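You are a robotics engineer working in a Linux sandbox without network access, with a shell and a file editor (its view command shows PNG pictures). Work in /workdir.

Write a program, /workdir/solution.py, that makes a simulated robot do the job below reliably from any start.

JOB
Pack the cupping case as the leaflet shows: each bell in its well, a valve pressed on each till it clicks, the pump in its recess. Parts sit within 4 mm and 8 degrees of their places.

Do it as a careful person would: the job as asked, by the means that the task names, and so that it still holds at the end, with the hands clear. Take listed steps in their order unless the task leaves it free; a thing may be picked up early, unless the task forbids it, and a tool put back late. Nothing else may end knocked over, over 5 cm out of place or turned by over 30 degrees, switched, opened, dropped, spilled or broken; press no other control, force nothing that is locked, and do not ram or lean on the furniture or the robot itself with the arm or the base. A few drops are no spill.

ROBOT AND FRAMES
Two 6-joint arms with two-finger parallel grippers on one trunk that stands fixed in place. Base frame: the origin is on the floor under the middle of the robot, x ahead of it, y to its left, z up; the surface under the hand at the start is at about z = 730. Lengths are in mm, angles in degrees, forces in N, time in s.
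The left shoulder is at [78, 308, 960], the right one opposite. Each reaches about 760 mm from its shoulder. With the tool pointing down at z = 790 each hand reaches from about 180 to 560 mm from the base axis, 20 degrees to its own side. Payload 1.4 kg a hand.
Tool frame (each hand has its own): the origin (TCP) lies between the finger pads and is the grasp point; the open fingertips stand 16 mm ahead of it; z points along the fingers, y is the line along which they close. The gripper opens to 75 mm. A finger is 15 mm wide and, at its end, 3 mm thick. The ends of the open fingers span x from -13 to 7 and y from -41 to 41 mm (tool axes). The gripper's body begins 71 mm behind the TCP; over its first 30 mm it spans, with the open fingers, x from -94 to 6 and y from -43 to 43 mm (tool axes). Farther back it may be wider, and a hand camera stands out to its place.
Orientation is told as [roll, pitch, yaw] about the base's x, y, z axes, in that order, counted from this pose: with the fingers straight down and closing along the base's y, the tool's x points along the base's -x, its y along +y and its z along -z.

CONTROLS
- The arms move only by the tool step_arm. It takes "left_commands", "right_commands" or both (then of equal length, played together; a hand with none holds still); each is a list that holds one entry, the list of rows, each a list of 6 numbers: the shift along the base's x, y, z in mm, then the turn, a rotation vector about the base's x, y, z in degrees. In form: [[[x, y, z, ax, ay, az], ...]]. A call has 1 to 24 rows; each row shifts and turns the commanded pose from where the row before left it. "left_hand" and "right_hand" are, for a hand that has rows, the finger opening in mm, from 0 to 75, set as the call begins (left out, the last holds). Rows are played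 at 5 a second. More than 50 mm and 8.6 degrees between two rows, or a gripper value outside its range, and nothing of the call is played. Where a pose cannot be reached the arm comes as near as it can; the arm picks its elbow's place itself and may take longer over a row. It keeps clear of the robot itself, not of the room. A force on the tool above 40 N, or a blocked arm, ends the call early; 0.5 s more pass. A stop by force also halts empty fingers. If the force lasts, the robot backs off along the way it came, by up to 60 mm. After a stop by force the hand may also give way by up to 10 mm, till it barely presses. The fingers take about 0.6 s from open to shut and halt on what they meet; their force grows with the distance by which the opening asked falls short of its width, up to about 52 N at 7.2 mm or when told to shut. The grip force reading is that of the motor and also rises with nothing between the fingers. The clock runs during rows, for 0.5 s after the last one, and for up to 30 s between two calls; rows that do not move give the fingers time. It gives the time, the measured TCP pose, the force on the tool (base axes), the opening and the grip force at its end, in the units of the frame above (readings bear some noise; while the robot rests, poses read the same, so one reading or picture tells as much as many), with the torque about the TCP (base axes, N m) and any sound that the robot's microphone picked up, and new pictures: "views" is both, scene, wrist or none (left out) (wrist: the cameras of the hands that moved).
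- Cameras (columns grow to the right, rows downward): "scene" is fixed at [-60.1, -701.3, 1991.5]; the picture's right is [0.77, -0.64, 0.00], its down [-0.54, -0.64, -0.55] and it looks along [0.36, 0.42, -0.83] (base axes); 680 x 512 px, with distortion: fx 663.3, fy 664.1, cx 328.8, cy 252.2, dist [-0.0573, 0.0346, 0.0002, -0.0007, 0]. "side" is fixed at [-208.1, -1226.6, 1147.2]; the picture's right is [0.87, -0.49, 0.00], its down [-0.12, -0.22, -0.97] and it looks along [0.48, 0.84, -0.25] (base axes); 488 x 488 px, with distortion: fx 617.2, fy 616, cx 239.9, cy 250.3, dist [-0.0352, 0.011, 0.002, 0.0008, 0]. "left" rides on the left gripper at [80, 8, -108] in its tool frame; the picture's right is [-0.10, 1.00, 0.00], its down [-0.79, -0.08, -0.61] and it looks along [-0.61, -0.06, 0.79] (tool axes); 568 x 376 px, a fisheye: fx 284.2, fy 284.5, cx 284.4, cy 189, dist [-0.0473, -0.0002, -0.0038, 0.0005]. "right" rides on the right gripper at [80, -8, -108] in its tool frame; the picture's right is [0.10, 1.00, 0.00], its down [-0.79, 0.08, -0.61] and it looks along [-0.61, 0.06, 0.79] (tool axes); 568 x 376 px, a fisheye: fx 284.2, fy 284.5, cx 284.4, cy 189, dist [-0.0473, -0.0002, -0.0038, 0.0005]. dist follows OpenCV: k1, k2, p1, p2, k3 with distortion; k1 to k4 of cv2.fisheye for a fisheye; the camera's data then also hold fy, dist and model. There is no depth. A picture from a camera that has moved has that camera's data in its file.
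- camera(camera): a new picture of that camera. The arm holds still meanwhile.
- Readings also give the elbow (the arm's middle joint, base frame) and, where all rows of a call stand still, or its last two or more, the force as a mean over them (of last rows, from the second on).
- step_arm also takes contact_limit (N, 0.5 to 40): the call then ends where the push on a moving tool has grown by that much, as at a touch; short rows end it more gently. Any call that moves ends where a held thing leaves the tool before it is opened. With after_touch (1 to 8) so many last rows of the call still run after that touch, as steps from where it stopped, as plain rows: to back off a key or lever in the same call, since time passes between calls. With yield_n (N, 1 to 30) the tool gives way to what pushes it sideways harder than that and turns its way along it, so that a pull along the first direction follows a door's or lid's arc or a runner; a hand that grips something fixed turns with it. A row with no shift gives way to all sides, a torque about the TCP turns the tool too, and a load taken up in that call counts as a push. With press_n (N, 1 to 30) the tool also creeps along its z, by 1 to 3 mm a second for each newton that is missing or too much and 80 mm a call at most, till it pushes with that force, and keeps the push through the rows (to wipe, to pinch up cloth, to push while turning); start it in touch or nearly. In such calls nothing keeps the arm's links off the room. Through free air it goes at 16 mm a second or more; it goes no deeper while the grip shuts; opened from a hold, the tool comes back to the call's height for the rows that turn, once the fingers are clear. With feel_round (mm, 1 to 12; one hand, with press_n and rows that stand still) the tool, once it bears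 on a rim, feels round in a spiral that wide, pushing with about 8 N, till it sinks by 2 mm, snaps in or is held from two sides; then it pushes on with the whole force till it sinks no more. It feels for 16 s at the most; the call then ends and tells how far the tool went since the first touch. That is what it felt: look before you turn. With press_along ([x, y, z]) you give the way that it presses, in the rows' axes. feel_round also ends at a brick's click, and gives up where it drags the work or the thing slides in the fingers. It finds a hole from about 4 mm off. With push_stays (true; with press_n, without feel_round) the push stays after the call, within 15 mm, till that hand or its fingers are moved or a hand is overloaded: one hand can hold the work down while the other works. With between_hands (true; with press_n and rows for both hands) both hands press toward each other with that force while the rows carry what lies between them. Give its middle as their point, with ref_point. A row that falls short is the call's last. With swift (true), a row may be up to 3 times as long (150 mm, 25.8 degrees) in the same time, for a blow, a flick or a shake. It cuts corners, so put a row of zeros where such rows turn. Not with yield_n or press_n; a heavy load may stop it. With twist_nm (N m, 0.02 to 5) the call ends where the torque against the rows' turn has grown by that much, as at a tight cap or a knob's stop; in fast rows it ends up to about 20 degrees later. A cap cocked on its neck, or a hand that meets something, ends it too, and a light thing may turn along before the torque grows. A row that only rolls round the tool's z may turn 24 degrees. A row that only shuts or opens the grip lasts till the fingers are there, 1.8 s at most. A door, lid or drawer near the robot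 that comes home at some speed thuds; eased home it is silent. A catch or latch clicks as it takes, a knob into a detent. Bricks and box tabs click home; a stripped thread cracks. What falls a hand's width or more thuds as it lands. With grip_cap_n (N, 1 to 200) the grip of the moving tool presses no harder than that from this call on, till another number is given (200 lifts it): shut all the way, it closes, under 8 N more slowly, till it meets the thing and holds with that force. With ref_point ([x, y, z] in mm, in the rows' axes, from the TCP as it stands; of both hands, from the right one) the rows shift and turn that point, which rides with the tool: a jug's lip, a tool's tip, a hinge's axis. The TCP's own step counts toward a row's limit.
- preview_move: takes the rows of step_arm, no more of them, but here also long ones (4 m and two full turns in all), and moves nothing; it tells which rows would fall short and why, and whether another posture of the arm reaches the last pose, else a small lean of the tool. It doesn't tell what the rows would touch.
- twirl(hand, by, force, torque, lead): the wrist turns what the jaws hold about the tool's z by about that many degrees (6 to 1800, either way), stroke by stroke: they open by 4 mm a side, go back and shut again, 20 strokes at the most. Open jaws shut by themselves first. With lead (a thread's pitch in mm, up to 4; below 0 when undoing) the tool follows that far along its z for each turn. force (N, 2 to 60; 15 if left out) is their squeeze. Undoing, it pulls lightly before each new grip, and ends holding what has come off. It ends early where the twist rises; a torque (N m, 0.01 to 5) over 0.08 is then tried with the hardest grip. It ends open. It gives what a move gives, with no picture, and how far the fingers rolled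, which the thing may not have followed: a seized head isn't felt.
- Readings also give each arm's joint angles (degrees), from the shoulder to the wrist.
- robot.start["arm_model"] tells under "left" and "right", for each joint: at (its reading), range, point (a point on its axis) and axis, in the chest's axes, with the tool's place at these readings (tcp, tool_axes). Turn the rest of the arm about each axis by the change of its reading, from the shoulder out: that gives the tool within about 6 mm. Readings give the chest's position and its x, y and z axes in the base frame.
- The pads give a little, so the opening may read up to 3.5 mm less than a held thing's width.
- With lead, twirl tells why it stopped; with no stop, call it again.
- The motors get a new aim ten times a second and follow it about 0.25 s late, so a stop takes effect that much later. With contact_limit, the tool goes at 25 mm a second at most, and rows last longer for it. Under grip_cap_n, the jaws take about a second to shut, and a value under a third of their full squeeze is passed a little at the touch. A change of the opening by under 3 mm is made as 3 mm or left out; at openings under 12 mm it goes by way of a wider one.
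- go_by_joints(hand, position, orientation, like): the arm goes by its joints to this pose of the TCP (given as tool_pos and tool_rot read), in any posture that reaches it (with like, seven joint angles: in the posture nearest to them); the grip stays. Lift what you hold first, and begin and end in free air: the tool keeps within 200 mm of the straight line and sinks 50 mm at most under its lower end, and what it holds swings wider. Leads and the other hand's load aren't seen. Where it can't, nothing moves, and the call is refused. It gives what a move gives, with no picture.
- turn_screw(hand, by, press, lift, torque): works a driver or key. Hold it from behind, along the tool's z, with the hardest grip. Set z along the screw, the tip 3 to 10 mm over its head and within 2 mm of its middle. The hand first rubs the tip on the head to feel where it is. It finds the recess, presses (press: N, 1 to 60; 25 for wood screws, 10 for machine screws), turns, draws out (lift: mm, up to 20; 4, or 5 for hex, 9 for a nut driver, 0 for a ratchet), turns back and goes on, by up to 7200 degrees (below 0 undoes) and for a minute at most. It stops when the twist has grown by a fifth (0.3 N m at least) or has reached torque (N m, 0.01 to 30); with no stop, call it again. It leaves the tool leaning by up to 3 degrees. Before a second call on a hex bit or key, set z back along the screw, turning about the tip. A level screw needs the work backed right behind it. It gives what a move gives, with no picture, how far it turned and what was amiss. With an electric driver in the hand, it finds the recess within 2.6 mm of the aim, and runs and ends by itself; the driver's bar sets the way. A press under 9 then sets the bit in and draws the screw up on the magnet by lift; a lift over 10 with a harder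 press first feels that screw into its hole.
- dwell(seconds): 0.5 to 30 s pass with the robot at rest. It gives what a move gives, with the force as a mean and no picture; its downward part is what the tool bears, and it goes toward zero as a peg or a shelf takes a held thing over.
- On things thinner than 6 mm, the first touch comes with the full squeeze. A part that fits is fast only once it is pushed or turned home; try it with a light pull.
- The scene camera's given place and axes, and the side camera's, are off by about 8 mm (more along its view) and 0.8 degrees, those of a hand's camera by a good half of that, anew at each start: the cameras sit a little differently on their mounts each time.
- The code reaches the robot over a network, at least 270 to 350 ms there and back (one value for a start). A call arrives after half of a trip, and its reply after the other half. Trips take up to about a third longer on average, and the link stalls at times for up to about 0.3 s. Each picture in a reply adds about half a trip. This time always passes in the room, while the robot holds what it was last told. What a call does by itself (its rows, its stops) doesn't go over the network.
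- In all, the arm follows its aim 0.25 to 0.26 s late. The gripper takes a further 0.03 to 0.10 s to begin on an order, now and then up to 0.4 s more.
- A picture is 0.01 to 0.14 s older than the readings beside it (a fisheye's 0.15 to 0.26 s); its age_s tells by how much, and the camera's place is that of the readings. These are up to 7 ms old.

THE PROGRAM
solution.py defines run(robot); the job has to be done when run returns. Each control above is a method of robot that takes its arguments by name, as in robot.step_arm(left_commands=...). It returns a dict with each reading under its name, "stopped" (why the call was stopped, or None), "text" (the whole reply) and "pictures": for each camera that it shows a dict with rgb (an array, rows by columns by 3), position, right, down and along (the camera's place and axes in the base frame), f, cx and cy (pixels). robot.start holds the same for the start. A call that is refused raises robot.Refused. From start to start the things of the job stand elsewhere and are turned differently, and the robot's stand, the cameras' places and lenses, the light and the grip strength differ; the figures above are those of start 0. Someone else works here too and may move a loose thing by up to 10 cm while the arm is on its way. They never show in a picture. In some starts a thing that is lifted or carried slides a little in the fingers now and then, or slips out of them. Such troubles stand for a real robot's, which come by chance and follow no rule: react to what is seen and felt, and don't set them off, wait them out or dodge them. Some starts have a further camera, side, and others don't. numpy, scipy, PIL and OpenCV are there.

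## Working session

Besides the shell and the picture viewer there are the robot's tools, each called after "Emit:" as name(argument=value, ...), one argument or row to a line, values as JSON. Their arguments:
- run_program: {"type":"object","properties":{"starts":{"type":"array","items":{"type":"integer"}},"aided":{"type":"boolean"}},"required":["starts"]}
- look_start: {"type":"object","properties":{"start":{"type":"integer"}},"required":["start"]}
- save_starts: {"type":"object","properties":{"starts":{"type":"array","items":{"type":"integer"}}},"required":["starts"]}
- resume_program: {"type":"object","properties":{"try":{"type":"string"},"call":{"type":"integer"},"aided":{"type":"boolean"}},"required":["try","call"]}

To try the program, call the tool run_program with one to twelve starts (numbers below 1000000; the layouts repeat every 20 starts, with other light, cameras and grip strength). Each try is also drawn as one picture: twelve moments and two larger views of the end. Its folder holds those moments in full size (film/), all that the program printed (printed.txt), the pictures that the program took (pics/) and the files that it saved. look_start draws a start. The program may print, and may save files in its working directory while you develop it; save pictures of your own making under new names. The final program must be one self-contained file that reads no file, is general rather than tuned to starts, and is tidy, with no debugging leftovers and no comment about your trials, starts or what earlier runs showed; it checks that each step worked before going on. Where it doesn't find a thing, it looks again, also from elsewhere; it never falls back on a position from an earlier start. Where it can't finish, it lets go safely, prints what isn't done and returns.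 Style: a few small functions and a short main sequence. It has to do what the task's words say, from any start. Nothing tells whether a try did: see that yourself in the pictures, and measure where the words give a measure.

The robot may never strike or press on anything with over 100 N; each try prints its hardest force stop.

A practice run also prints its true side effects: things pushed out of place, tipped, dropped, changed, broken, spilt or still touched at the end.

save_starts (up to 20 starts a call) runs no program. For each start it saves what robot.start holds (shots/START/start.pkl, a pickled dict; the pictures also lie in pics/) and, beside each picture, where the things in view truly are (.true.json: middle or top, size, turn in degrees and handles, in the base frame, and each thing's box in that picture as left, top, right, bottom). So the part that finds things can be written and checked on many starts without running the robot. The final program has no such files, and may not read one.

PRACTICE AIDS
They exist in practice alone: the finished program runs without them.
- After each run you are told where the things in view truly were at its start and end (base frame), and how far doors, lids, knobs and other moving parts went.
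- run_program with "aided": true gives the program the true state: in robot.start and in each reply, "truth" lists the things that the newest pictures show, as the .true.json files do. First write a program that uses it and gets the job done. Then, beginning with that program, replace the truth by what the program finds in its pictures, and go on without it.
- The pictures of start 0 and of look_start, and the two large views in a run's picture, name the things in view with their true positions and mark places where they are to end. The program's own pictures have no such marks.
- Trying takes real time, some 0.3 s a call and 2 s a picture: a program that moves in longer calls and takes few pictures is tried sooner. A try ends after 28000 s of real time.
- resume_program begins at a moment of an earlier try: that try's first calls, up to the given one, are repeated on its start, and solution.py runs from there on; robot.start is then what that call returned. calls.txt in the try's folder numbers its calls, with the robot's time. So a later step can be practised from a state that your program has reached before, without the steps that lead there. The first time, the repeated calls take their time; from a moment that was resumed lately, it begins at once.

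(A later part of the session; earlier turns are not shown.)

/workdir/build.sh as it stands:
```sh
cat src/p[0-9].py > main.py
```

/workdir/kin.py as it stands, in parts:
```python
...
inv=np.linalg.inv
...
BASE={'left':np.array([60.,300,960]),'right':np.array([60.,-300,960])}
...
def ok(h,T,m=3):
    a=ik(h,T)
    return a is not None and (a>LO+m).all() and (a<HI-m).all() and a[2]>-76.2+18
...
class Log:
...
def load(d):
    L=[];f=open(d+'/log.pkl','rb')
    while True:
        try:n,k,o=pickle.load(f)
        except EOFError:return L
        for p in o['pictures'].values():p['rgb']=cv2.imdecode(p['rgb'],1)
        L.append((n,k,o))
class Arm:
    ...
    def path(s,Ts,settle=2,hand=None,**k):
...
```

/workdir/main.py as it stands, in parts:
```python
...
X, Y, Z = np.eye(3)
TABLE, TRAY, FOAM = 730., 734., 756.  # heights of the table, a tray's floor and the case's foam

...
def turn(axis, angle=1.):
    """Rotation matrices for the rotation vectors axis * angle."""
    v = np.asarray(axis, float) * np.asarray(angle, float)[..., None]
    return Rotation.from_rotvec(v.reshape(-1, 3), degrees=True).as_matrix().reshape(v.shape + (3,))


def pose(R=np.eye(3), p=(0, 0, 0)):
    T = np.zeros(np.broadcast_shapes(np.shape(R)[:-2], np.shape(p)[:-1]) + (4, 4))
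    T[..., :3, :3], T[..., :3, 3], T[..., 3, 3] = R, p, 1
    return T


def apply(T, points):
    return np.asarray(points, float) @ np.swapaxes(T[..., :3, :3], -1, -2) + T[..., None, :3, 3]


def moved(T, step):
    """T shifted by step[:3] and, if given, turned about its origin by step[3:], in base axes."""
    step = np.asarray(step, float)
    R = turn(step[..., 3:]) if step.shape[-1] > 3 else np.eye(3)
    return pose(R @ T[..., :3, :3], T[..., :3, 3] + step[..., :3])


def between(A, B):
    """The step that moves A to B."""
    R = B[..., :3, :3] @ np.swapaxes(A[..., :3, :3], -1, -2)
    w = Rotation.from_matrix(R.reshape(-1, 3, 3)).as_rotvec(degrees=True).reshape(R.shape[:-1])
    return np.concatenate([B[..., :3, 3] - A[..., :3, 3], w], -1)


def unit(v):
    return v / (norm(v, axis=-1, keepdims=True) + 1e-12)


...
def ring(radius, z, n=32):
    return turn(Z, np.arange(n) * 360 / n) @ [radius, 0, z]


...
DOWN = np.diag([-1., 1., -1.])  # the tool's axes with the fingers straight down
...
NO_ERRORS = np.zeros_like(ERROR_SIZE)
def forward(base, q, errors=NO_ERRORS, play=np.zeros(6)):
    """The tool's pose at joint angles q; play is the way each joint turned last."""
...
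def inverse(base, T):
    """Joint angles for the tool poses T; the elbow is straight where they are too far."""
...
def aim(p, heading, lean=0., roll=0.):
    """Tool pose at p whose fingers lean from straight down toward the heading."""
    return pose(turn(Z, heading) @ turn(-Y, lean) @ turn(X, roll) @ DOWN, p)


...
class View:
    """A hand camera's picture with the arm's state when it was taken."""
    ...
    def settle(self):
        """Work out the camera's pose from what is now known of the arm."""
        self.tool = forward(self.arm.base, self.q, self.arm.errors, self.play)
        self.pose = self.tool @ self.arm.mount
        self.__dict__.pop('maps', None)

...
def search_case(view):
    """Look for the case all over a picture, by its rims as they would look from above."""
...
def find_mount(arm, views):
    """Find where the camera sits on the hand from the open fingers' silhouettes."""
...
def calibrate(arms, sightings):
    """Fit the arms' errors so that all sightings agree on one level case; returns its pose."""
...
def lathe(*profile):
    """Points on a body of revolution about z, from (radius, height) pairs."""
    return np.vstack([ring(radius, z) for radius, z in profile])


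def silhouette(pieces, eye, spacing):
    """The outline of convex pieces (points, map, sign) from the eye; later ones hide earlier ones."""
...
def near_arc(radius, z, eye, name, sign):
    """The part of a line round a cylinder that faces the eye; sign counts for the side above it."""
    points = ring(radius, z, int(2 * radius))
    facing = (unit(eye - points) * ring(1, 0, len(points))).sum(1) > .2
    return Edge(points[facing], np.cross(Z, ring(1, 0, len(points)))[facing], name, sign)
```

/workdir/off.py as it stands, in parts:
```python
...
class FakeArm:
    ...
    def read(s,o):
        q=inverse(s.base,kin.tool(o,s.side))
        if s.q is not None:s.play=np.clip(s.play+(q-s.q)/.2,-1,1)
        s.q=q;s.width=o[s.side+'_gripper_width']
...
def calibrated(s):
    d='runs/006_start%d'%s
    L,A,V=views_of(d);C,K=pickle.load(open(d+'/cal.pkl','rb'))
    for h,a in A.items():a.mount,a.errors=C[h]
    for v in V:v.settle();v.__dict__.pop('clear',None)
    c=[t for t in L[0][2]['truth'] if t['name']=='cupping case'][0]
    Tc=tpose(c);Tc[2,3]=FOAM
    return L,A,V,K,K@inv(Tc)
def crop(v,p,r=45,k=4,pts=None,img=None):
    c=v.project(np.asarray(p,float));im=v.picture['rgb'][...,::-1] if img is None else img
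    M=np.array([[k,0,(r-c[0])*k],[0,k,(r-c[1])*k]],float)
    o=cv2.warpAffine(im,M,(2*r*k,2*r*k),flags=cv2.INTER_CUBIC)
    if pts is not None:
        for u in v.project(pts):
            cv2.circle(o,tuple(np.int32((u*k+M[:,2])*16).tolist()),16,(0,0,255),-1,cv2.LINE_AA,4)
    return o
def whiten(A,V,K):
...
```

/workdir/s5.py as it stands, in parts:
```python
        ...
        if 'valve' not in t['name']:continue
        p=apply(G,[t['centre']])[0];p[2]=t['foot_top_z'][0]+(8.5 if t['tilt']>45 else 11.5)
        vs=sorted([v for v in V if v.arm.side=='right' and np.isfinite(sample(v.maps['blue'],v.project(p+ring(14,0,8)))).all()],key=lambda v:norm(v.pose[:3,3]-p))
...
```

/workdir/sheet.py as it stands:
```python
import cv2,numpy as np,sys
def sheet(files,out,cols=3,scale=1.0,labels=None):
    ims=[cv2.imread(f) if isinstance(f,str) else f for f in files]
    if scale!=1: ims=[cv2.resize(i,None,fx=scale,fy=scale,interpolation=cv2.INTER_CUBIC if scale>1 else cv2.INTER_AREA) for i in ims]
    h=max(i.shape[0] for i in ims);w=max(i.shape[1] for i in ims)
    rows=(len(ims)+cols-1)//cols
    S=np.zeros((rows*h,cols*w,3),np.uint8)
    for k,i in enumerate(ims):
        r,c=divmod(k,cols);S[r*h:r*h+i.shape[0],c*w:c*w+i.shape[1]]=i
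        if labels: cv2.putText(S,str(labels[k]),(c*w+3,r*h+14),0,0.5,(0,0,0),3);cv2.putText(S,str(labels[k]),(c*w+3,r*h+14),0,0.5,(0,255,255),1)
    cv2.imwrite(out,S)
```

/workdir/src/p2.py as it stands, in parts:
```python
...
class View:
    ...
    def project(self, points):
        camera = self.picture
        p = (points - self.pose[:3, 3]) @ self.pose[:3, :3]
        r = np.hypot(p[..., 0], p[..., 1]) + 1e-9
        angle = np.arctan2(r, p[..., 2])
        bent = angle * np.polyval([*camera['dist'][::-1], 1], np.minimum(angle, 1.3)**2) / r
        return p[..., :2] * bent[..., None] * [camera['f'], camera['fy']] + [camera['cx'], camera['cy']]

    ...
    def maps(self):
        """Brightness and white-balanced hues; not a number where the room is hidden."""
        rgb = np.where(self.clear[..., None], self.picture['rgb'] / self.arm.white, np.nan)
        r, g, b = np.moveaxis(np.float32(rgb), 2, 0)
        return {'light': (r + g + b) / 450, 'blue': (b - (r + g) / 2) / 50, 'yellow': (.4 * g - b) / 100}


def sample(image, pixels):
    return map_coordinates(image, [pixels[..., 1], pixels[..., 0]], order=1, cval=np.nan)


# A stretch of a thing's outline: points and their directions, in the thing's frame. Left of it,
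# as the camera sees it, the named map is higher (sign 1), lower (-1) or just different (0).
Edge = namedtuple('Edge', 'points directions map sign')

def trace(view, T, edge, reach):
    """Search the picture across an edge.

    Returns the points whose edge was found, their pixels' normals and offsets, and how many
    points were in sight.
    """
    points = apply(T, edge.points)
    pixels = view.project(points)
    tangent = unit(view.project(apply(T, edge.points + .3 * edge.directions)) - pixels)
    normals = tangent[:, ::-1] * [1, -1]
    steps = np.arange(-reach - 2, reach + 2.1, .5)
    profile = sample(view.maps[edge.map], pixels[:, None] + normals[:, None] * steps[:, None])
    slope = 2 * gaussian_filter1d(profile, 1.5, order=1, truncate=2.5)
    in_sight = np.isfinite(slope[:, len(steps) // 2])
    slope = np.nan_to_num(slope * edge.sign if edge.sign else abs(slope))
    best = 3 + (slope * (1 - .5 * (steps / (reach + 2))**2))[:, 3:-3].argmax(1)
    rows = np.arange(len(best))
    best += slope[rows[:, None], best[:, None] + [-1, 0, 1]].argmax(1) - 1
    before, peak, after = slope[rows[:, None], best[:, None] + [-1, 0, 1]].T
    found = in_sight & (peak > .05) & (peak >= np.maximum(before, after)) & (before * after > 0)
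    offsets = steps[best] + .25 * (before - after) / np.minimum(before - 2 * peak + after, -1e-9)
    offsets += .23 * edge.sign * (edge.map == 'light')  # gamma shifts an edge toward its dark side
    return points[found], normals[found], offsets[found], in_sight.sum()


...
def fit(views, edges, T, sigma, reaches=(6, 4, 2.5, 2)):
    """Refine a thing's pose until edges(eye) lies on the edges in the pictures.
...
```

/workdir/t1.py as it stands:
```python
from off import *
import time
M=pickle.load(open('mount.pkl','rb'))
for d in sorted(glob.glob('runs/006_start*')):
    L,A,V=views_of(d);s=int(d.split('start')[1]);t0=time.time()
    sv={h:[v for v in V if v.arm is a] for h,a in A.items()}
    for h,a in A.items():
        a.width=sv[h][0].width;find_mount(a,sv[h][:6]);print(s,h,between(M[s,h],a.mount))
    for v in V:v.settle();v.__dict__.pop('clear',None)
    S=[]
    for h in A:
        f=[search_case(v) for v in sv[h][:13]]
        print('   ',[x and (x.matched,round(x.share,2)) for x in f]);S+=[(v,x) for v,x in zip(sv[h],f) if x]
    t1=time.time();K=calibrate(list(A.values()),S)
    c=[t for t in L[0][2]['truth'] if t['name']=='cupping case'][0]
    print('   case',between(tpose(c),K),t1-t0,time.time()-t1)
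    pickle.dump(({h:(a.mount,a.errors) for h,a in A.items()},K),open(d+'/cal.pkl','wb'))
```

View /workdir/v/a.png

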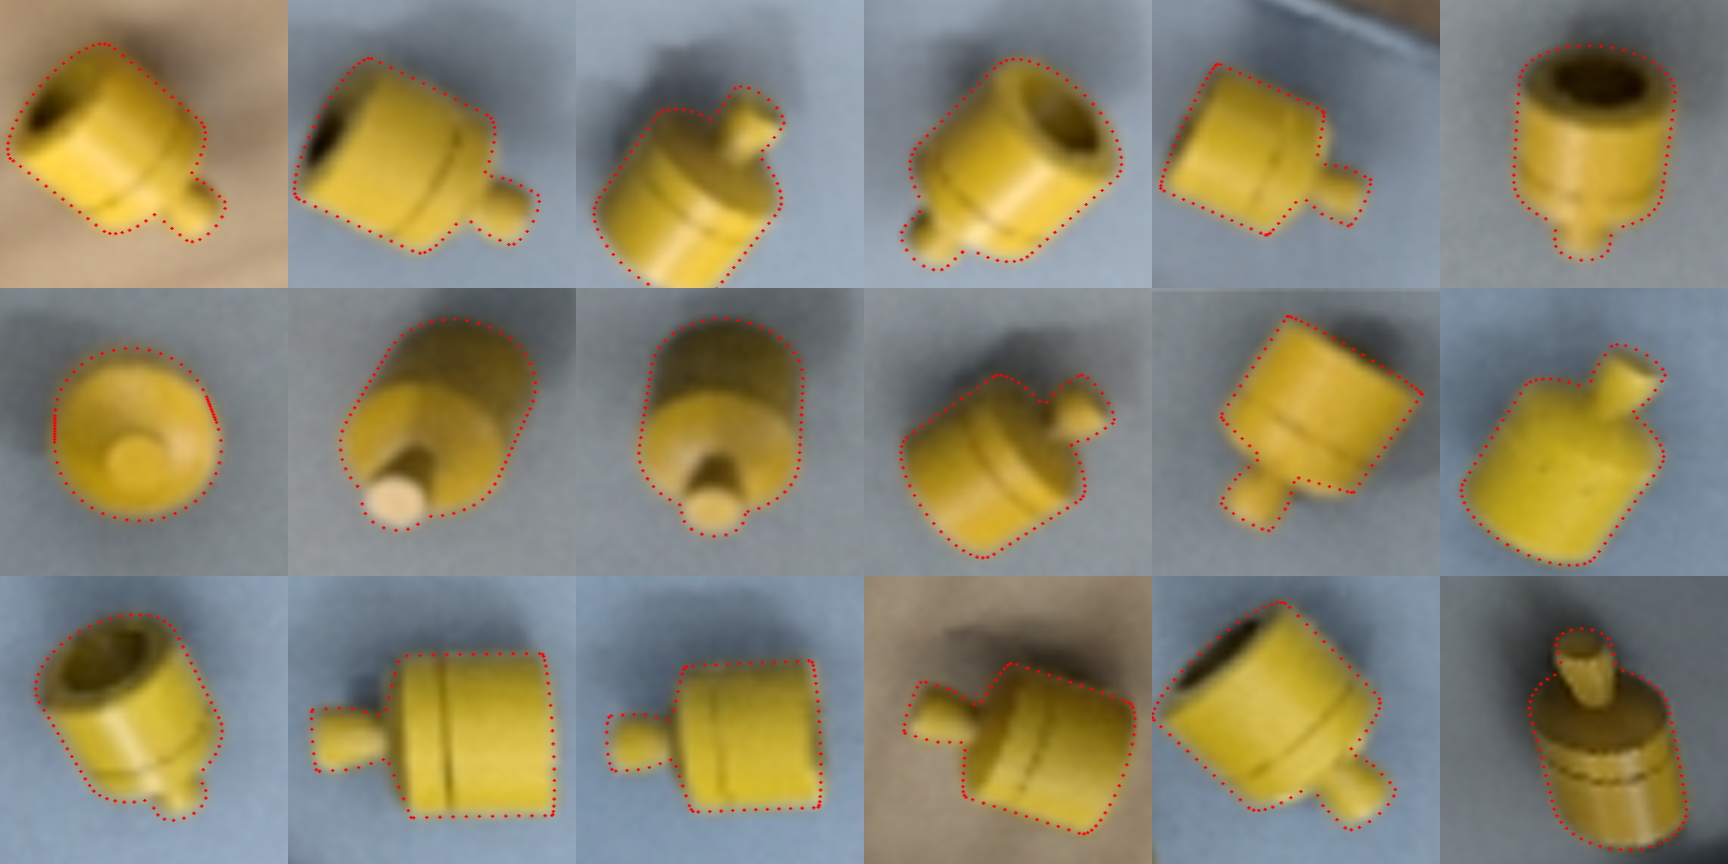

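```bash
cd /workdir && sed -i 's/730., 734., 756./730., 734., 754./' src/p1.py && cat > src/p4.py <<'E'


# ---------------------------------------------------------------- moving an arm

class Arm:
    """One arm, moved by the true pose of its tool."""

    def __init__(self, robot, side):
        self.robot, self.side = robot, side
        self.inward = -1 if side == 'left' else 1
        self.base = np.array([60., -300 * self.inward, 960])
        self.errors, self.white = NO_ERRORS, np.ones(3)
        self.q, self.play = np.zeros(6), np.zeros(6)
        self.note(robot.start)
        camera = robot.start['pictures'][side]
        axes = Rotation.from_matrix(np.transpose([camera[key] for key in ('right', 'down', 'along')]))
        self.mount = inv(self.tool) @ pose(axes.as_matrix(), camera['position'])

    def note(self, reply):
        angles = Rotation.from_euler('xyz', reply[f'{self.side}_tool_rot'], degrees=True)
        q = inverse(self.base, pose(angles.as_matrix() @ DOWN, reply[f'{self.side}_tool_pos']))
        self.q, self.play = q, np.clip(self.play + (q - self.q) / .2, -1, 1)
        self.width = reply[f'{self.side}_gripper_width']
        self.reply = reply

    @property
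    def tool(self):
        return forward(self.base, self.q, self.errors, self.play)

    def joints(self, T, play=np.zeros(6)):
        """The joint readings at which the tool truly is at the poses T."""
        wanted = q = inverse(self.base, T)
        for _ in range(3):
            q = q + wanted - inverse(self.base, forward(self.base, q, self.errors, play))
        return q

    def follow(self, path, opening=None, **options):
        """Go through a series of joint angles; False if the arm was stopped on the way."""
        poses = forward(self.base, np.vstack([self.q, path]))
        rows = between(poses[:-1], poses[1:]).tolist()
        for first in range(0, len(rows), 24):
            if opening is not None:
                options[f'{self.side}_hand'] = float(opening)
            self.note(self.robot.step_arm(**{f'{self.side}_commands': [rows[first:first + 24]]}, **options))
            if self.reply['stopped']:
                return False
        return True

    def line(self, T, pace=20, **options):
        """Move the tool straight to T, by about pace mm a row."""
        step = between(self.tool, T)
        count = int(max(norm(step[:3]) / pace, norm(step[3:]) / 5)) + 1
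        poses = moved(self.tool, np.outer(np.arange(1, count + 1) / count, step))
        return self.follow(self.joints(poses, self.play), **options)

    def look(self):
        self.follow([self.q], views='wrist')
        return View(self, self.reply['pictures'][self.side])
E
sh build.sh
cat > dev.py <<'E'
import sys; sys.path.insert(0,'/workdir')
from main import *
import kin,pickle
np.set_printoptions(precision=2,suppress=True,linewidth=170)
def jgo(a,T,**k):
    q=a.joints(T);n=int(abs(q-a.q).max()/3.5)+2
    return a.follow(np.linspace(a.q,q,n)[1:],**k)
def polar(a,az,r,z,l):
    return aim(a.base*[1,1,0]+turn(Z,a.inward*az)@[r,0,z],a.inward*az,l)
def quickcal(robot,sides=('left','right')):
    A=[Arm(robot,h) for h in ('left','right')];S=[];V=[]
    for a in A:jgo(a,polar(a,-35,230,960,0))
    for a in A:
        if a.side not in sides:continue
        vs=[]
        for v in ((-35,230,960,0),(-28,400,950,8),(0,400,950,8),(0,210,960,0),(40,250,960,0),(30,400,950,8)):
            jgo(a,polar(a,*v));vs.append(a.look())
        find_mount(a,vs)
        for v in vs:v.settle();v.__dict__.pop('clear',None)
        s=[(v,f) for v in vs[3:] for f in [search_case(v)] if f]
        c=max(s,key=lambda x:x[1].matched)[1].pose[:3,3];b=c-a.base;y=np.degrees(np.arctan2(b[1],b[0]));u=turn(Z,y)
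        for dx,dy,z,yaw,l,ro in ((-40,60,860,-50,0,0),(-20,0,850,-80,20,0),(-60,-60,860,-20,25,12),(0,0,850,0,10,-12),(-20,-60,860,50,0,0),(-20,0,850,80,-20,0)):
            for back in range(0,300,10):
                T=aim(np.r_[c[:2],z]+u@[dx-back,dy,0],y+yaw,l,ro)
                if kin.ok(a.side,T,6):break
            jgo(a,T);v=a.look();vs.append(v);f=search_case(v)
            if f:s.append((v,f))
        jgo(a,polar(a,-35,230,960,0));S+=s;V+=vs
    K=calibrate([a for a in A if a.side in sides],S)
    for v in V:v.settle()
    return A,K,V
def say(a,m=''):
    o,h=a.reply,a.side
    print(m,o['t'],a.tool[:3,3],'F',o[h+'_ft_force'],'w',o[h+'_gripper_width'],o[h+'_grasp_force'],o['stopped'],[l for l in o['text'].split('\n') if not l.startswith(('left_','right_','t:','chest')) and 'allow a turn' not in l and l])
E
cat > solution.py <<'E'
import sys; sys.path.insert(0,'/workdir')
from dev import *
def run(robot):
    robot=kin.Log(robot)
    A,K,V=quickcal(robot,('right',));a=A[1]
    P=apply(K,[[0,37,0],[0,-36,0]]);p=P[np.argmin(P[:,0])];b=p-a.base;y=np.degrees(np.arctan2(b[1],b[0]))
    l=next(l for l in range(0,45,5) if kin.ok('right',aim(p+[0,0,90],y,l),6))
    jgo(a,aim(p+[0,0,90],y,l),opening=0)
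    print('lean',l,'r',norm(b[:2]))
    u=turn(Z,y)
    def step(d,**k):
        a.note(robot.step_arm(right_commands=[[list(u@d)+[0,0,0]]],**k))
    a.line(aim(p+[0,0,50],y,l))
    for ax in range(3):
        p0=a.tool[:3,3];out=[]
        for s in [1]*12+[-1]*24+[1]*12:
            step(.4*s*np.eye(3)[ax]);out.append((a.tool[:3,3]-p0)@u)
        print('axis',ax)
        for k in range(3):print('  ',' '.join('%.1f'%o[k] for o in out))
    for name,q in (('foam',p),('table',np.r_[K[:2,3]-[160,0],TABLE])):
        a.line(aim(np.r_[q[:2],810],y,l));a.line(aim(q+[0,0,26],y,l));a.line(aim(q+[0,0,22],y,l))
        out=[]
        for i in range(14):
            step([0,0,-1]);tip=apply(a.tool,[[5,0,16],[-7,0,16]])[:,2].min();out.append('%.1f/%.0f'%(tip,a.reply['right_ft_force'][2]))
        print(name,' '.join(out))
        a.line(moved(a.tool,[0,0,40]))
        for lim in (5,10):
            a.line(aim(q+[0,0,10],y,l),contact_limit=lim,pace=4);say(a,lim);print('   tip',apply(a.tool,[[5,0,16],[-7,0,16]])[:,2].min());a.line(aim(q+[0,0,50],y,l))
        a.line(moved(a.tool,[0,0,50]))
E
```

```text
(no output)
```

Emit:
run_program(
  starts=[0,2],
)

```text
start 0: the program ran to its end; ended at 284 s after 219 calls; force stops 0; side effects: none; picture: runs/007_start0/film.png
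truly, at the start (base frame, mm): cupping case middle [480.0, -100.0, 744.0], turned -90.0 degrees; medium cupping bell middle [480.0, 218.0, 766.0], turned -10.0 degrees; large cupping bell middle [345.0, 154.0, 766.0], turned 147.0 degrees; large cupping bell middle [550.0, 291.0, 766.0], turned 0.0 degrees; large cupping bell middle [450.0, 119.0, 766.0], turned 0.0 degrees; small cupping bell middle [548.0, 93.0, 766.0], turned -124.0 degrees; small cupping bell middle [432.0, 278.0, 766.0], turned -17.0 degrees; medium cupping bell middle [550.0, 205.0, 766.0], turned 0.0 degrees; medium cupping bell middle [412.0, 378.0, 762.0], turned -72.0 degrees; hand pump middle [376.0, -398.0, 750.0], turned 92.0 degrees; cup valve middle [551.0, -341.0, 742.0], turned -69.0 degrees; cup valve middle [442.0, -334.0, 742.0], turned -146.0 degrees; cup valve middle [521.0, -427.0, 742.0], turned -167.0 degrees; cup valve middle [562.0, -521.0, 743.0], turned 145.0 degrees; cup valve middle [311.0, -124.0, 738.0], turned 160.0 degrees; cup valve middle [512.0, -346.0, 743.0], turned -178.0 degrees
truly, at the end (base frame, mm): cupping case middle [480.0, -100.0, 744.0], turned -90.0 degrees; medium cupping bell middle [480.0, 218.0, 766.0], turned -10.0 degrees; large cupping bell middle [345.0, 154.0, 766.0], turned 147.0 degrees; large cupping bell middle [550.0, 291.0, 766.0], turned 0.0 degrees; large cupping bell middle [450.0, 119.0, 766.0], turned 0.0 degrees; small cupping bell middle [548.0, 93.0, 766.0], turned -124.0 degrees; small cupping bell middle [432.0, 278.0, 766.0], turned -17.0 degrees; medium cupping bell middle [550.0, 205.0, 766.0], turned 0.0 degrees; medium cupping bell middle [412.0, 378.0, 762.0], turned -72.0 degrees; hand pump middle [376.0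, -398.0, 750.0], turned 92.0 degrees; cup valve middle [551.0, -341.0, 742.0], turned -69.0 degrees; cup valve middle [442.0, -334.0, 742.0], turned -146.0 degrees; cup valve middle [521.0, -427.0, 742.0], turned -167.0 degrees; cup valve middle [562.0, -521.0, 743.0], turned 145.0 degrees; cup valve middle [311.0, -124.0, 738.0], turned 160.0 degrees; cup valve middle [512.0, -346.0, 743.0], turned -178.0 degrees
.7 0.7 0.7 0.7 0.6 0.6 0.6 0.6 0.5 0.4 0.1 0.1 0.0 -0.0 0.1 0.1 -0.0 -0.0 0.2 0.2 -0.1 0.0 -0.4 -0.5 -0.4 -0.4 -0.4 -0.4 -0.4 -0.4 -0.3 -0.3 -0.1
   -0.0 0.3 0.5 0.4 0.6 1.1 1.1 2.1 2.2 3.5 3.5 3.6 3.6 3.6 3.1 3.3 3.3 3.3 3.2 3.0 3.0 2.9 2.6 2.7 2.5 2.4 2.4 1.9 2.0 2.0 0.3 0.1 0.1 -1.2 -1.2 -2.0 -2.5 -2.4 -2.3 -2.1 -1.9 -2.1 -2.1 -1.7 -1.6 -1.6 -1.4 -1.4
   -0.0 -0.0 -0.0 -0.0 -0.3 -0.3 -0.3 -0.7 -0.7 -1.0 -1.0 -1.0 -1.0 -1.0 -0.6 -0.8 -0.8 -0.9 -0.9 -1.0 -1.0 -1.1 -1.1 -1.1 -1.1 -1.5 -1.5 -1.4 -1.5 -1.5 -1.4 -1.5 -1.4 -1.6 -1.6 -1.8 -1.7 -1.8 -1.9 -1.8 -1.8 -1.7 -1.7 -1.7 -1.9 -1.8 -1.8 -1.9
axis 2
   -0.1 -0.2 -0.2 -0.1 -0.1 -0.7 -0.8 -0.7 -0.7 -1.1 -0.9 0.2 0.3 0.6 0.7 0.6 0.6 0.9 0.8 0.8 1.1 1.1 1.7 1.7 1.9 1.8 1.9 1.7 1.6 1.8 1.0 0.2 -0.1 -0.1 -0.1 0.4 0.3 0.3 0.3 0.3 0.3 0.4 0.2 0.1 0.2 -0.3 -0.7 -0.5
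   0.0 -0.0 -0.0 -0.0 -0.0 -0.1 -0.1 -0.0 0.1 0.3 0.3 0.3 0.3 0.3 0.6 0.6 0.6 0.8 0.8 0.8 0.8 0.8 0.4 0.8 1.3 1.1 1.0 1.3 1.1 0.6 1.2 1.2 1.0 1.0 1.0 1.0 1.0 1.0 1.0 1.0 1.0 1.0 1.0 1.1 1.0 1.0 1.0 1.0
   -0.0 0.1 0.1 0.2 0.2 0.4 0.6 0.5 0.7 1.2 1.2 3.1 3.1 3.1 3.3 3.2 3.3 3.0 2.9 2.9 2.8 2.8 2.7 2.3 2.3 2.4 1.7 1.8 1.6 0.7 -0.2 -1.3 -2.1 -2.3 -2.2 -2.4 -2.5 -2.3 -2.4 -2.4 -2.4 -2.3 -2.0 -1.8 -1.9 -1.8 -1.8 -1.7
foam 757.3/0 756.1/0 755.8/-0 755.8/-0 755.0/2 754.9/2 754.9/2 754.8/2 754.6/2 754.7/3 754.7/4 754.6/4 754.6/4 754.5/5
5 246.1 [ 450.41 -104.57  793.08] F [-1.7, -0.7, 1.2] w 0.0 33.7 stopped in row 2 (right hand): the force on the tool changed by as much as was asked; the commanded pose now lies on the row's line, as far along as the tool got ["stopped in row 2 (right hand): the force on the tool changed by as much as was asked; the commanded pose now lies on the row's line, as far along as the tool got"]
   tip 776.963512162987
10 249.9 [ 454.   -102.94  771.26] F [0.8, 1.2, 1.2] w 0.0 33.6 None []
   tip 755.1675935095412
table 733.9/1 733.3/1 730.8/2 730.8/2 730.7/2 730.7/4 730.7/3 730.6/6 730.6/4 730.6/5 730.6/4 730.5/6 730.5/6 730.4/8
5 276.7 [ 328.32 -102.07  747.08] F [0.3, 0.1, 0.2] w 0.0 33.6 stopped in row 9 (right hand): the force on the tool changed by as much as was asked; the commanded pose now lies on the row's line, as far along as the tool got ["stopped in row 9 (right hand): the force on the tool changed by as much as was asked; the commanded pose now lies on the row's line, as far along as the tool got"]
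   tip 731.0688037482316
10 280.8 [ 329.99 -101.    746.77] F [0.2, -0.4, 1.4] w 0.0 33.2 None []
   tip 730.7362411028873

start 2: the program ran to its end; ended at 270 s after 219 calls; force stops 0; side effects: none; picture: runs/007_start2/film.png
truly, at the start (base frame, mm): cupping case middle [518.0, -46.0, 744.0], turned 95.0 degrees; medium cupping bell middle [434.0, 289.0, 766.0], turned 43.0 degrees; large cupping bell middle [331.0, 154.0, 766.0], turned 178.0 degrees; large cupping bell middle [550.0, 341.0, 766.0], turned 0.0 degrees; large cupping bell middle [410.0, 171.0, 766.0], turned 87.0 degrees; small cupping bell middle [538.0, 157.0, 766.0], turned 167.0 degrees; small cupping bell middle [313.0, 355.0, 766.0], turned 118.0 degrees; medium cupping bell middle [550.0, 255.0, 766.0], turned 0.0 degrees; medium cupping bell middle [474.0, 432.0, 762.0], turned 31.0 degrees; hand pump middle [365.0, -356.0, 750.0], turned 86.0 degrees; cup valve middle [345.0, -95.0, 738.0], turned 110.0 degrees; cup valve middle [553.0, -270.0, 742.0], turned 91.0 degrees; cup valve middle [528.0, -400.0, 742.0], turned 170.0 degrees; cup valve middle [541.0, -468.0, 742.0], turned -23.0 degrees; cup valve middle [306.0, -306.0, 742.0], turned 92.0 degrees; cup valve middle [430.0, -256.0, 742.0], turned -138.0 degrees
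truly, at the end (base frame, mm): cupping case middle [518.0, -46.0, 744.0], turned 95.0 degrees; medium cupping bell middle [434.0, 289.0, 766.0], turned 43.0 degrees; large cupping bell middle [331.0, 154.0, 766.0], turned 178.0 degrees; large cupping bell middle [550.0, 341.0, 766.0], turned 0.0 degrees; large cupping bell middle [410.0, 171.0, 766.0], turned 87.0 degrees; small cupping bell middle [538.0, 157.0, 766.0], turned 167.0 degrees; small cupping bell middle [313.0, 355.0, 766.0], turned 118.0 degrees; medium cupping bell middle [550.0, 255.0, 766.0], turned 0.0 degrees; medium cupping bell middle [474.0, 432.0, 762.0], turned 31.0 degrees; hand pump middle [365.0, -356.0, 750.0], turned 86.0 degrees; cup valve middle [345.0, -95.0, 738.0], turned 110.0 degrees; cup valve middle [553.0, -270.0, 742.0], turned 91.0 degrees; cup valve middle [528.0, -400.0, 742.0], turned 170.0 degrees; cup valve middle [541.0, -468.0, 742.0], turned -23.0 degrees; cup valve middle [306.0, -306.0, 742.0], turned 92.0 degrees; cup valve middle [430.0, -256.0, 742.0], turned -138.0 degrees
2 -0.2 0.1 0.3 0.0
   -0.1 0.3 0.4 0.4 0.4 0.4 0.6 1.0 0.7 0.4 0.2 0.2 0.2 0.1 0.4 0.2 0.2 0.2 0.1 -0.7 -1.2 -1.4 -1.4 -1.3 -1.3 -1.3 -1.3 -0.7 -0.7 -0.7 0.1 0.2 0.0 0.2 0.1 0.1 0.1 0.1 -0.1 -0.1 -0.1 0.0 -0.1 -0.1 0.3 -0.0 0.5 0.2
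axis 2
   0.0 -0.0 -0.1 -0.4 -0.4 -1.3 -1.3 -2.0 -2.6 -2.6 -3.0 -2.7 -3.0 -3.0 -3.0 -3.0 -2.8 -2.8 -2.8 -2.5 -2.5 -2.1 -2.1 -1.7 -2.0 -2.0 -1.9 -1.9 -1.6 -1.9 -1.6 -1.6 -1.9 -1.9 -2.0 -1.8 -1.5 -1.6 -1.6 -1.6 -1.7 -1.7 -1.7 -1.8 -1.9 -1.9 -1.9 -2.3
   0.0 0.1 -0.0 -0.0 -0.0 0.1 0.1 0.0 0.2 0.2 0.1 0.2 0.2 0.1 0.1 -0.0 0.1 -0.1 0.1 0.1 0.1 0.1 0.1 0.2 0.0 0.0 0.1 0.2 0.2 0.1 0.4 0.1 0.1 0.2 0.0 0.2 0.2 0.2 0.0 0.0 -0.0 -0.1 -0.1 -0.1 0.2 -0.0 -0.0 0.0
   0.0 0.2 0.4 -0.0 -0.0 0.4 0.2 -0.2 -1.2 -1.2 -1.1 -0.8 -1.0 -1.2 -1.1 -1.1 -1.2 -1.2 -0.9 -0.7 -0.7 -0.6 -0.8 -0.4 -0.9 -0.9 -1.5 -1.2 -3.3 -3.7 -3.4 -4.1 -4.8 -4.8 -5.9 -5.6 -5.9 -5.9 -6.0 -6.0 -5.4 -5.4 -5.4 -5.2 -4.2 -4.5 -4.5 -4.4
foam 759.9/-1 760.1/0 760.0/1 758.0/1 757.1/0 755.3/0 755.2/2 755.0/2 754.8/0 754.9/2 754.8/2 755.1/3 754.6/3 754.7/3
5 236.7 [475.73 -50.98 794.53] F [1.2, 1.0, 0.7] w 0.0 40.8 stopped in row 3 (right hand): the force on the tool changed by as much as was asked; the commanded pose now lies on the row's line, as far along as the tool got ["stopped in row 3 (right hand): the force on the tool changed by as much as was asked; the commanded pose now lies on the row's line, as far along as the tool got"]
   tip 778.183073430875
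10 239.3 [476.59 -51.12 794.47] F [-1.1, -0.5, -0.9] w 0.0 40.9 stopped in row 4 (right hand): the force on the tool changed by as much as was asked; the commanded pose now lies on the row's line, as far along as the tool got ["stopped in row 4 (right hand): the force on the tool changed by as much as was asked; the commanded pose now lies on the row's line, as far along as the tool got"]
   tip 778.0552295921644
table 733.2/0 733.1/0 731.5/1 731.6/1 731.2/3 731.1/3 731.2/2 731.1/3 731.2/3 731.2/4 731.0/4 731.0/5 730.9/6 730.8/6
5 263.4 [349.62 -50.29 770.78] F [-0.5, 0.3, -0.9] w 0.0 40.3 stopped in row 3 (right hand): the force on the tool changed by as much as was asked; the commanded pose now lies on the row's line, as far along as the tool got ["stopped in row 3 (right hand): the force on the tool changed by as much as was asked; the commanded pose now lies on the row's line, as far along as the tool got"]
   tip 754.4300163946633
10 267.2 [356.05 -44.91 747.47] F [-4.6, -3.9, 4.0] w 0.0 40.4 None []
   tip 731.047287850491
```

```bash
cd /workdir && cat > plot.py <<'E'
import cv2,numpy as np
def plot(series,w=560,h=260,title=''):
    im=np.full((h,w,3),255,np.uint8);allv=np.concatenate([np.ravel(s) for s in series]);lo,hi=np.nanmin(allv),np.nanmax(allv);hi+=1e-6
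    for s,c in zip(series,[(0,0,220),(220,0,0),(0,160,0),(0,0,0),(200,0,200),(0,160,200)]):
        p=np.c_[np.linspace(30,w-5,len(s)),h-10-(np.array(s)-lo)/(hi-lo)*(h-30)]
        cv2.polylines(im,[np.int32(p*16)],False,c,1,cv2.LINE_AA,4)
        for q in p:cv2.circle(im,tuple(np.int32(q).tolist()),1,c,-1)
    cv2.putText(im,'%s  %.2f..%.2f'%(title,lo,hi),(5,14),0,.5,(0,0,0));return im
E
cat > s7.py <<'E'
from off import *
from plot import plot
ims=[]
for s in (0,2):
    L=kin.load('runs/007_start%d'%s);b=kin.BASE['right']
    C=kin.tool(L[0][2],'right');Q=[];M=[];fine=[]
    for n,k,o in L[1:]:
        if 'right_commands' not in k:continue
        if o['stopped']:break
        for r in k['right_commands'][0]:C=moved(C,r)
        Q.append(inverse(b,C));M.append(inverse(b,kin.tool(o,'right')));fine.append(abs(norm(r)-.4)<1e-6)
    Q,M,fine=np.array(Q),np.array(M),np.array(fine)
    print(np.round((M-Q)[:34],2)[::2])
    for j in range(6):ims.append(plot([Q[fine,j],M[fine,j]],title='s%d q%d'%(s,j)))
sheet(ims,'v/a.png',3)
E
python s7.py
```

```text
[[ 0.42  0.19 -0.27  0.18 -0.1  -0.42]
 [ 0.35  0.36 -0.26  0.1  -0.2  -0.35]
 [-0.08 -0.05  0.18  0.27  0.1  -0.02]
 [-0.25  0.23 -0.53  0.4   0.31  0.04]
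 [-0.03  0.28 -0.05 -0.33  0.17 -0.07]
 [-0.25 -0.36  0.48 -0.23  0.17  0.15]
 [ 0.24 -0.49  0.49  0.2  -0.02 -0.04]
 [ 0.11 -0.65  0.35 -0.22  0.01  0.36]
 [ 0.19  0.29 -0.2   0.06  0.28  0.67]
 [ 0.17  0.28 -0.19  0.22 -0.17 -0.07]
 [-0.21 -0.8   1.   -0.61  0.34 -0.06]
 [ 0.07 -0.33  0.41 -0.32 -0.14  0.06]
 [-0.32 -0.31 -0.14 -0.18  0.54 -0.07]
 [-0.31 -0.25  0.28  0.34  0.1   0.18]
 [-0.25 -0.32  0.15  0.32  0.17 -0.1 ]
 [-0.15 -0.08 -0.06  0.08  0.17 -0.11]
 [-0.19 -0.2  -0.06  0.2   0.17 -0.07]]
[[ 0.28  0.46 -0.23  0.07 -0.1   0.02]
 [ 0.22  0.64 -0.51  0.27 -0.2  -0.02]
 [-0.18 -0.53  0.6  -0.27  0.07 -0.01]
 [ 0.05 -0.54  0.38 -0.04 -0.02  0.05]
 [ 0.05  0.32 -0.4   0.18 -0.02  0.36]
 [-0.52 -0.32  0.35 -0.13  0.28  0.32]
 [ 0.1  -0.18 -0.01  0.19  0.13  0.2 ]
 [-0.11 -0.96  0.74 -0.31  0.03  0.3 ]
 [-0.08 -0.2  -0.06 -0.14  0.66  0.96]
 [ 0.17  0.53 -0.42  0.34 -0.06  0.03]
 [ 0.04  0.24 -0.79  0.25  0.1  -0.11]
 [ 0.14  1.07 -2.06  1.27 -0.17  0.11]
 [-0.08  0.13 -0.97  0.39  0.15 -0.01]
 [-0.03 -0.16 -0.53  0.26  0.03  0.07]
 [-0.15 -0.45 -0.26  0.24  0.42 -0.07]
 [-0.13 -0.44  0.12 -0.04  0.42 -0.1 ]
 [-0.12 -0.47  0.23 -0.14  0.42 -0.1 ]]
```

View /workdir/v/a.png

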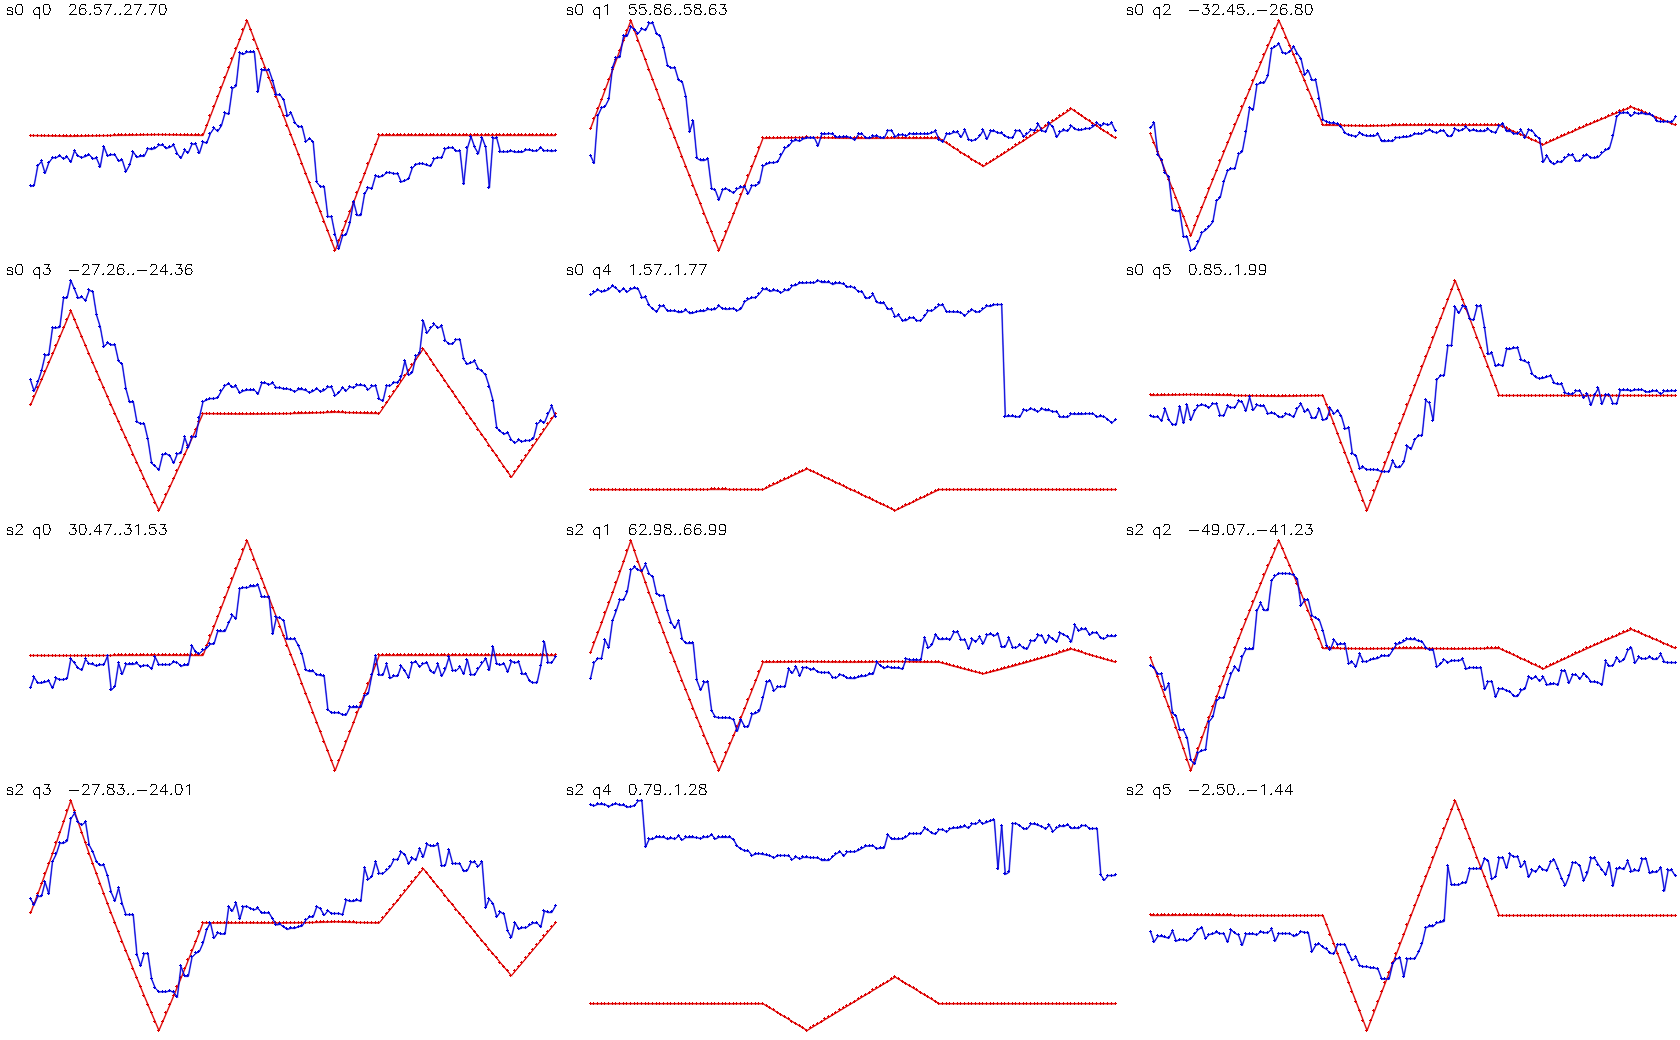

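```bash
cd /workdir && python - <<'E'
s=open('src/p2.py').read()
s=s.replace('''# as the camera sees it, the named map is higher (sign 1), lower (-1) or just different (0).''','''# as the camera sees it, the named map is higher (sign 1) or lower (-1); sign 0 is a dark line.''')
s=s.replace('''    slope = 2 * gaussian_filter1d(profile, 1.5, order=1, truncate=2.5)
    in_sight = np.isfinite(slope[:, len(steps) // 2])
    slope = np.nan_to_num(slope * edge.sign if edge.sign else abs(slope))
''','''    slope = gaussian_filter1d(profile, 1.5, order=1, truncate=2.5)
    slope = 2 * edge.sign * slope if edge.sign else 6 * np.gradient(slope, axis=1)
    in_sight = np.isfinite(slope[:, len(steps) // 2])
    slope = np.nan_to_num(slope)
''')
s=s.replace("    offsets += .23 * edge.sign * (edge.map == 'light')  # gamma shifts an edge toward its dark side\n","    offsets += edge.sign * EDGE_SHIFT[edge.map]\n")
s=s.replace("def trace(view","EDGE_SHIFT = {'light': .23, 'blue': 0, 'yellow': -.4}  # blur moves an edge toward its dark side, in pixels\n\n\ndef trace(view").replace("sign')\n\n\nEDGE_SHIFT","sign')\nEDGE_SHIFT")
open('src/p2.py','w').write(s)
E
sh build.sh; python t1.py | grep case
cat > s4.py <<'E'
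from off import *
import sys
def bell(R,x):
    lipz,lipr,body,cz,top,pw,band,nr=x
    prof=[(R-body,4),(R-body,cz)]+[((R-body)*np.cos(a)**pw,cz+(top-cz)*np.sin(a)**pw) for a in np.radians([12,25,38,52,66,80])]
    pcs=[(lathe((R-lipr-1,0),(R-lipr,lipz-.8),(R-lipr,lipz+.8),(R-lipr-1,2*lipz)),'blue',1),(lathe(*prof),'blue',1),(lathe((nr,54),(nr,63.5),(nr-.5,64)),'blue',-1)]
    return lambda eye: silhouette(pcs,eye,2)+[near_arc(R-body+.2,band,eye,'light',0)]
D={27:[],22:[],17:[]}
for s in (2,5,8,13,14,17):
    L,A,V,K,G=calibrated(s);whiten(A,V,K)
    for t in L[0][2]['truth']:
        if 'bell' not in t['name']:continue
        R=t['size'][0]/2;p=apply(G,[t['centre']])[0];p[2]=t['foot_top_z'][0]
        vs=sorted([v for v in V if v.arm.side=='left' and np.isfinite(sample(v.maps['blue'],v.project(p+np.r_[ring(R,0,6),ring(R,54,6)]))).all()],key=lambda v:norm(v.pose[:3,3]-p))
        vs=[v for v in vs[:4] if norm(v.pose[:3,3]-p)<330 and any(x['name']==t['name'] and norm(np.subtract(x['centre'],t['centre']))<2 for x in v.truth)]
        if len(vs)>1:D[R].append((vs,pose(p=p)))
ims=[]
for R in D:
    x=np.array([2,0,2,34,54.5,1,11.5,4.5]);dx=np.array([.3,.2,.2,1,.5,.05,.4,.2])
    for it in range(5):
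        e=bell(R,x);I=[];zs=[];sh=[]
        for vs,T in D[R]:
            f=fit(vs,e,T,[5,5,1,.1,.1,.1]);zs.append(f.pose[2,3]-T[2,3])
            for v in vs:
                g=fit([v],e,f.pose,[1,1,.05,.05,.05,.1],(3,2));sh.append(g.share);eye=apply(inv(g.pose),[v.pose[:3,3]])[0]
                obs=[]
                for ed in e(eye):
                    pts,n,o,c=trace(v,g.pose,ed,2.5);obs.append((v.project(pts)+n*o[:,None],n))
                I.append((v,g.pose,eye,obs))
        def res(x):
            e=bell(R,x);r=[]
            for v,T,eye,obs in I:
                for ed,(u,n) in zip(e(eye),obs):
                    if not len(u):continue
                    if not len(ed.points):r.append(np.zeros(len(u)));continue
                    m=v.project(apply(T,ed.points));tg=unit(v.project(apply(T,ed.points+.3*ed.directions))-m);k=norm(u[:,None]-m,axis=2).argmin(1)
                    r.append(((u-m[k])*tg[k][:,::-1]*[1,-1]).sum(1))
            return np.concatenate(r)
        r0=res(x);J=np.array([(res(x+d)-res(x-d))/2 for d in np.diag(dx)]).T;w=1/(1+(r0/.6)**2)**1.5
        x=x-dx*np.linalg.solve(J.T*w@J+np.eye(8)*3,J.T*w@r0)
        print(R,len(I),x,'z',round(np.median(zs),2),'share',round(np.mean(sh),2),'mad',round(np.median(abs(r0)),3))
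    for v,T,eye,obs in sorted(I,key=lambda i:norm(i[2]))[:4]: ims.append(crop(v,T[:3,3]+[0,0,30],56,4,apply(T,np.vstack([k.points for k in e(eye)]))))
sheet(ims,'v/a.png',4)
E
python s4.py
```

```text
   case [ 9.93 -9.44 10.    0.    0.   -0.87] 11.055297136306763 0.8578393459320068
   case [-16.87   1.33  10.     0.     0.    -0.04] 11.287484407424927 1.565091609954834
   case [-8.17 -4.06 10.    0.    0.   -1.18] 10.786641836166382 0.9236774444580078
   case [-1.67 -6.47 10.    0.    0.   -1.31] 10.965044498443604 0.9660599231719971
   case [-4.08  5.49 10.    0.    0.    0.76] 10.159902811050415 1.635636806488037
   case [ 0.68 -1.15 10.    0.    0.    0.39] 10.168887376785278 0.9024808406829834
27 37 [ 1.78 -0.02  1.94 34.14 54.61  0.99 12.    4.67] z 1.68 share 0.65 mad 0.463
27 37 [ 1.57  0.    1.86 34.24 54.66  0.98 12.34  4.76] z 1.72 share 0.68 mad 0.387
27 37 [ 1.41  0.04  1.79 34.35 54.68  0.97 12.56  4.81] z 1.66 share 0.7 mad 0.342
27 37 [ 1.32  0.06  1.74 34.43 54.63  0.96 12.68  4.84] z 1.62 share 0.71 mad 0.319
27 37 [ 1.26  0.07  1.7  34.49 54.59  0.95 12.76  4.86] z 1.62 share 0.72 mad 0.308
22 27 [ 1.87 -0.04  1.91 34.13 54.6   0.99 12.07  4.64] z 1.15 share 0.71 mad 0.417
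22 27 [ 1.74 -0.05  1.81 34.16 54.71  0.99 12.47  4.72] z 1.02 share 0.74 mad 0.357
22 27 [ 1.65 -0.05  1.73 34.19 54.81  0.99 12.73  4.76] z 0.87 share 0.75 mad 0.32
22 27 [ 1.58 -0.04  1.66 34.21 54.9   0.99 12.88  4.79] z 0.75 share 0.76 mad 0.298
22 27 [ 1.53 -0.03  1.62 34.23 54.97  0.99 12.97  4.8 ] z 0.61 share 0.76 mad 0.282
17 25 [ 1.83  0.04  1.94 34.39 54.69  0.97 11.86  4.64] z 1.18 share 0.57 mad 0.506
17 25 [ 1.65  0.08  1.88 34.72 54.84  0.95 12.16  4.72] z 1.23 share 0.61 mad 0.445
17 25 [ 1.49  0.12  1.83 35.01 54.95  0.93 12.4   4.77] z 1.13 share 0.64 mad 0.4
17 25 [ 1.37  0.17  1.77 35.26 54.99  0.92 12.57  4.8 ] z 1.03 share 0.66 mad 0.355
17 25 [ 1.27  0.21  1.72 35.45 55.    0.91 12.7   4.82] z 0.97 share 0.67 mad 0.329
```

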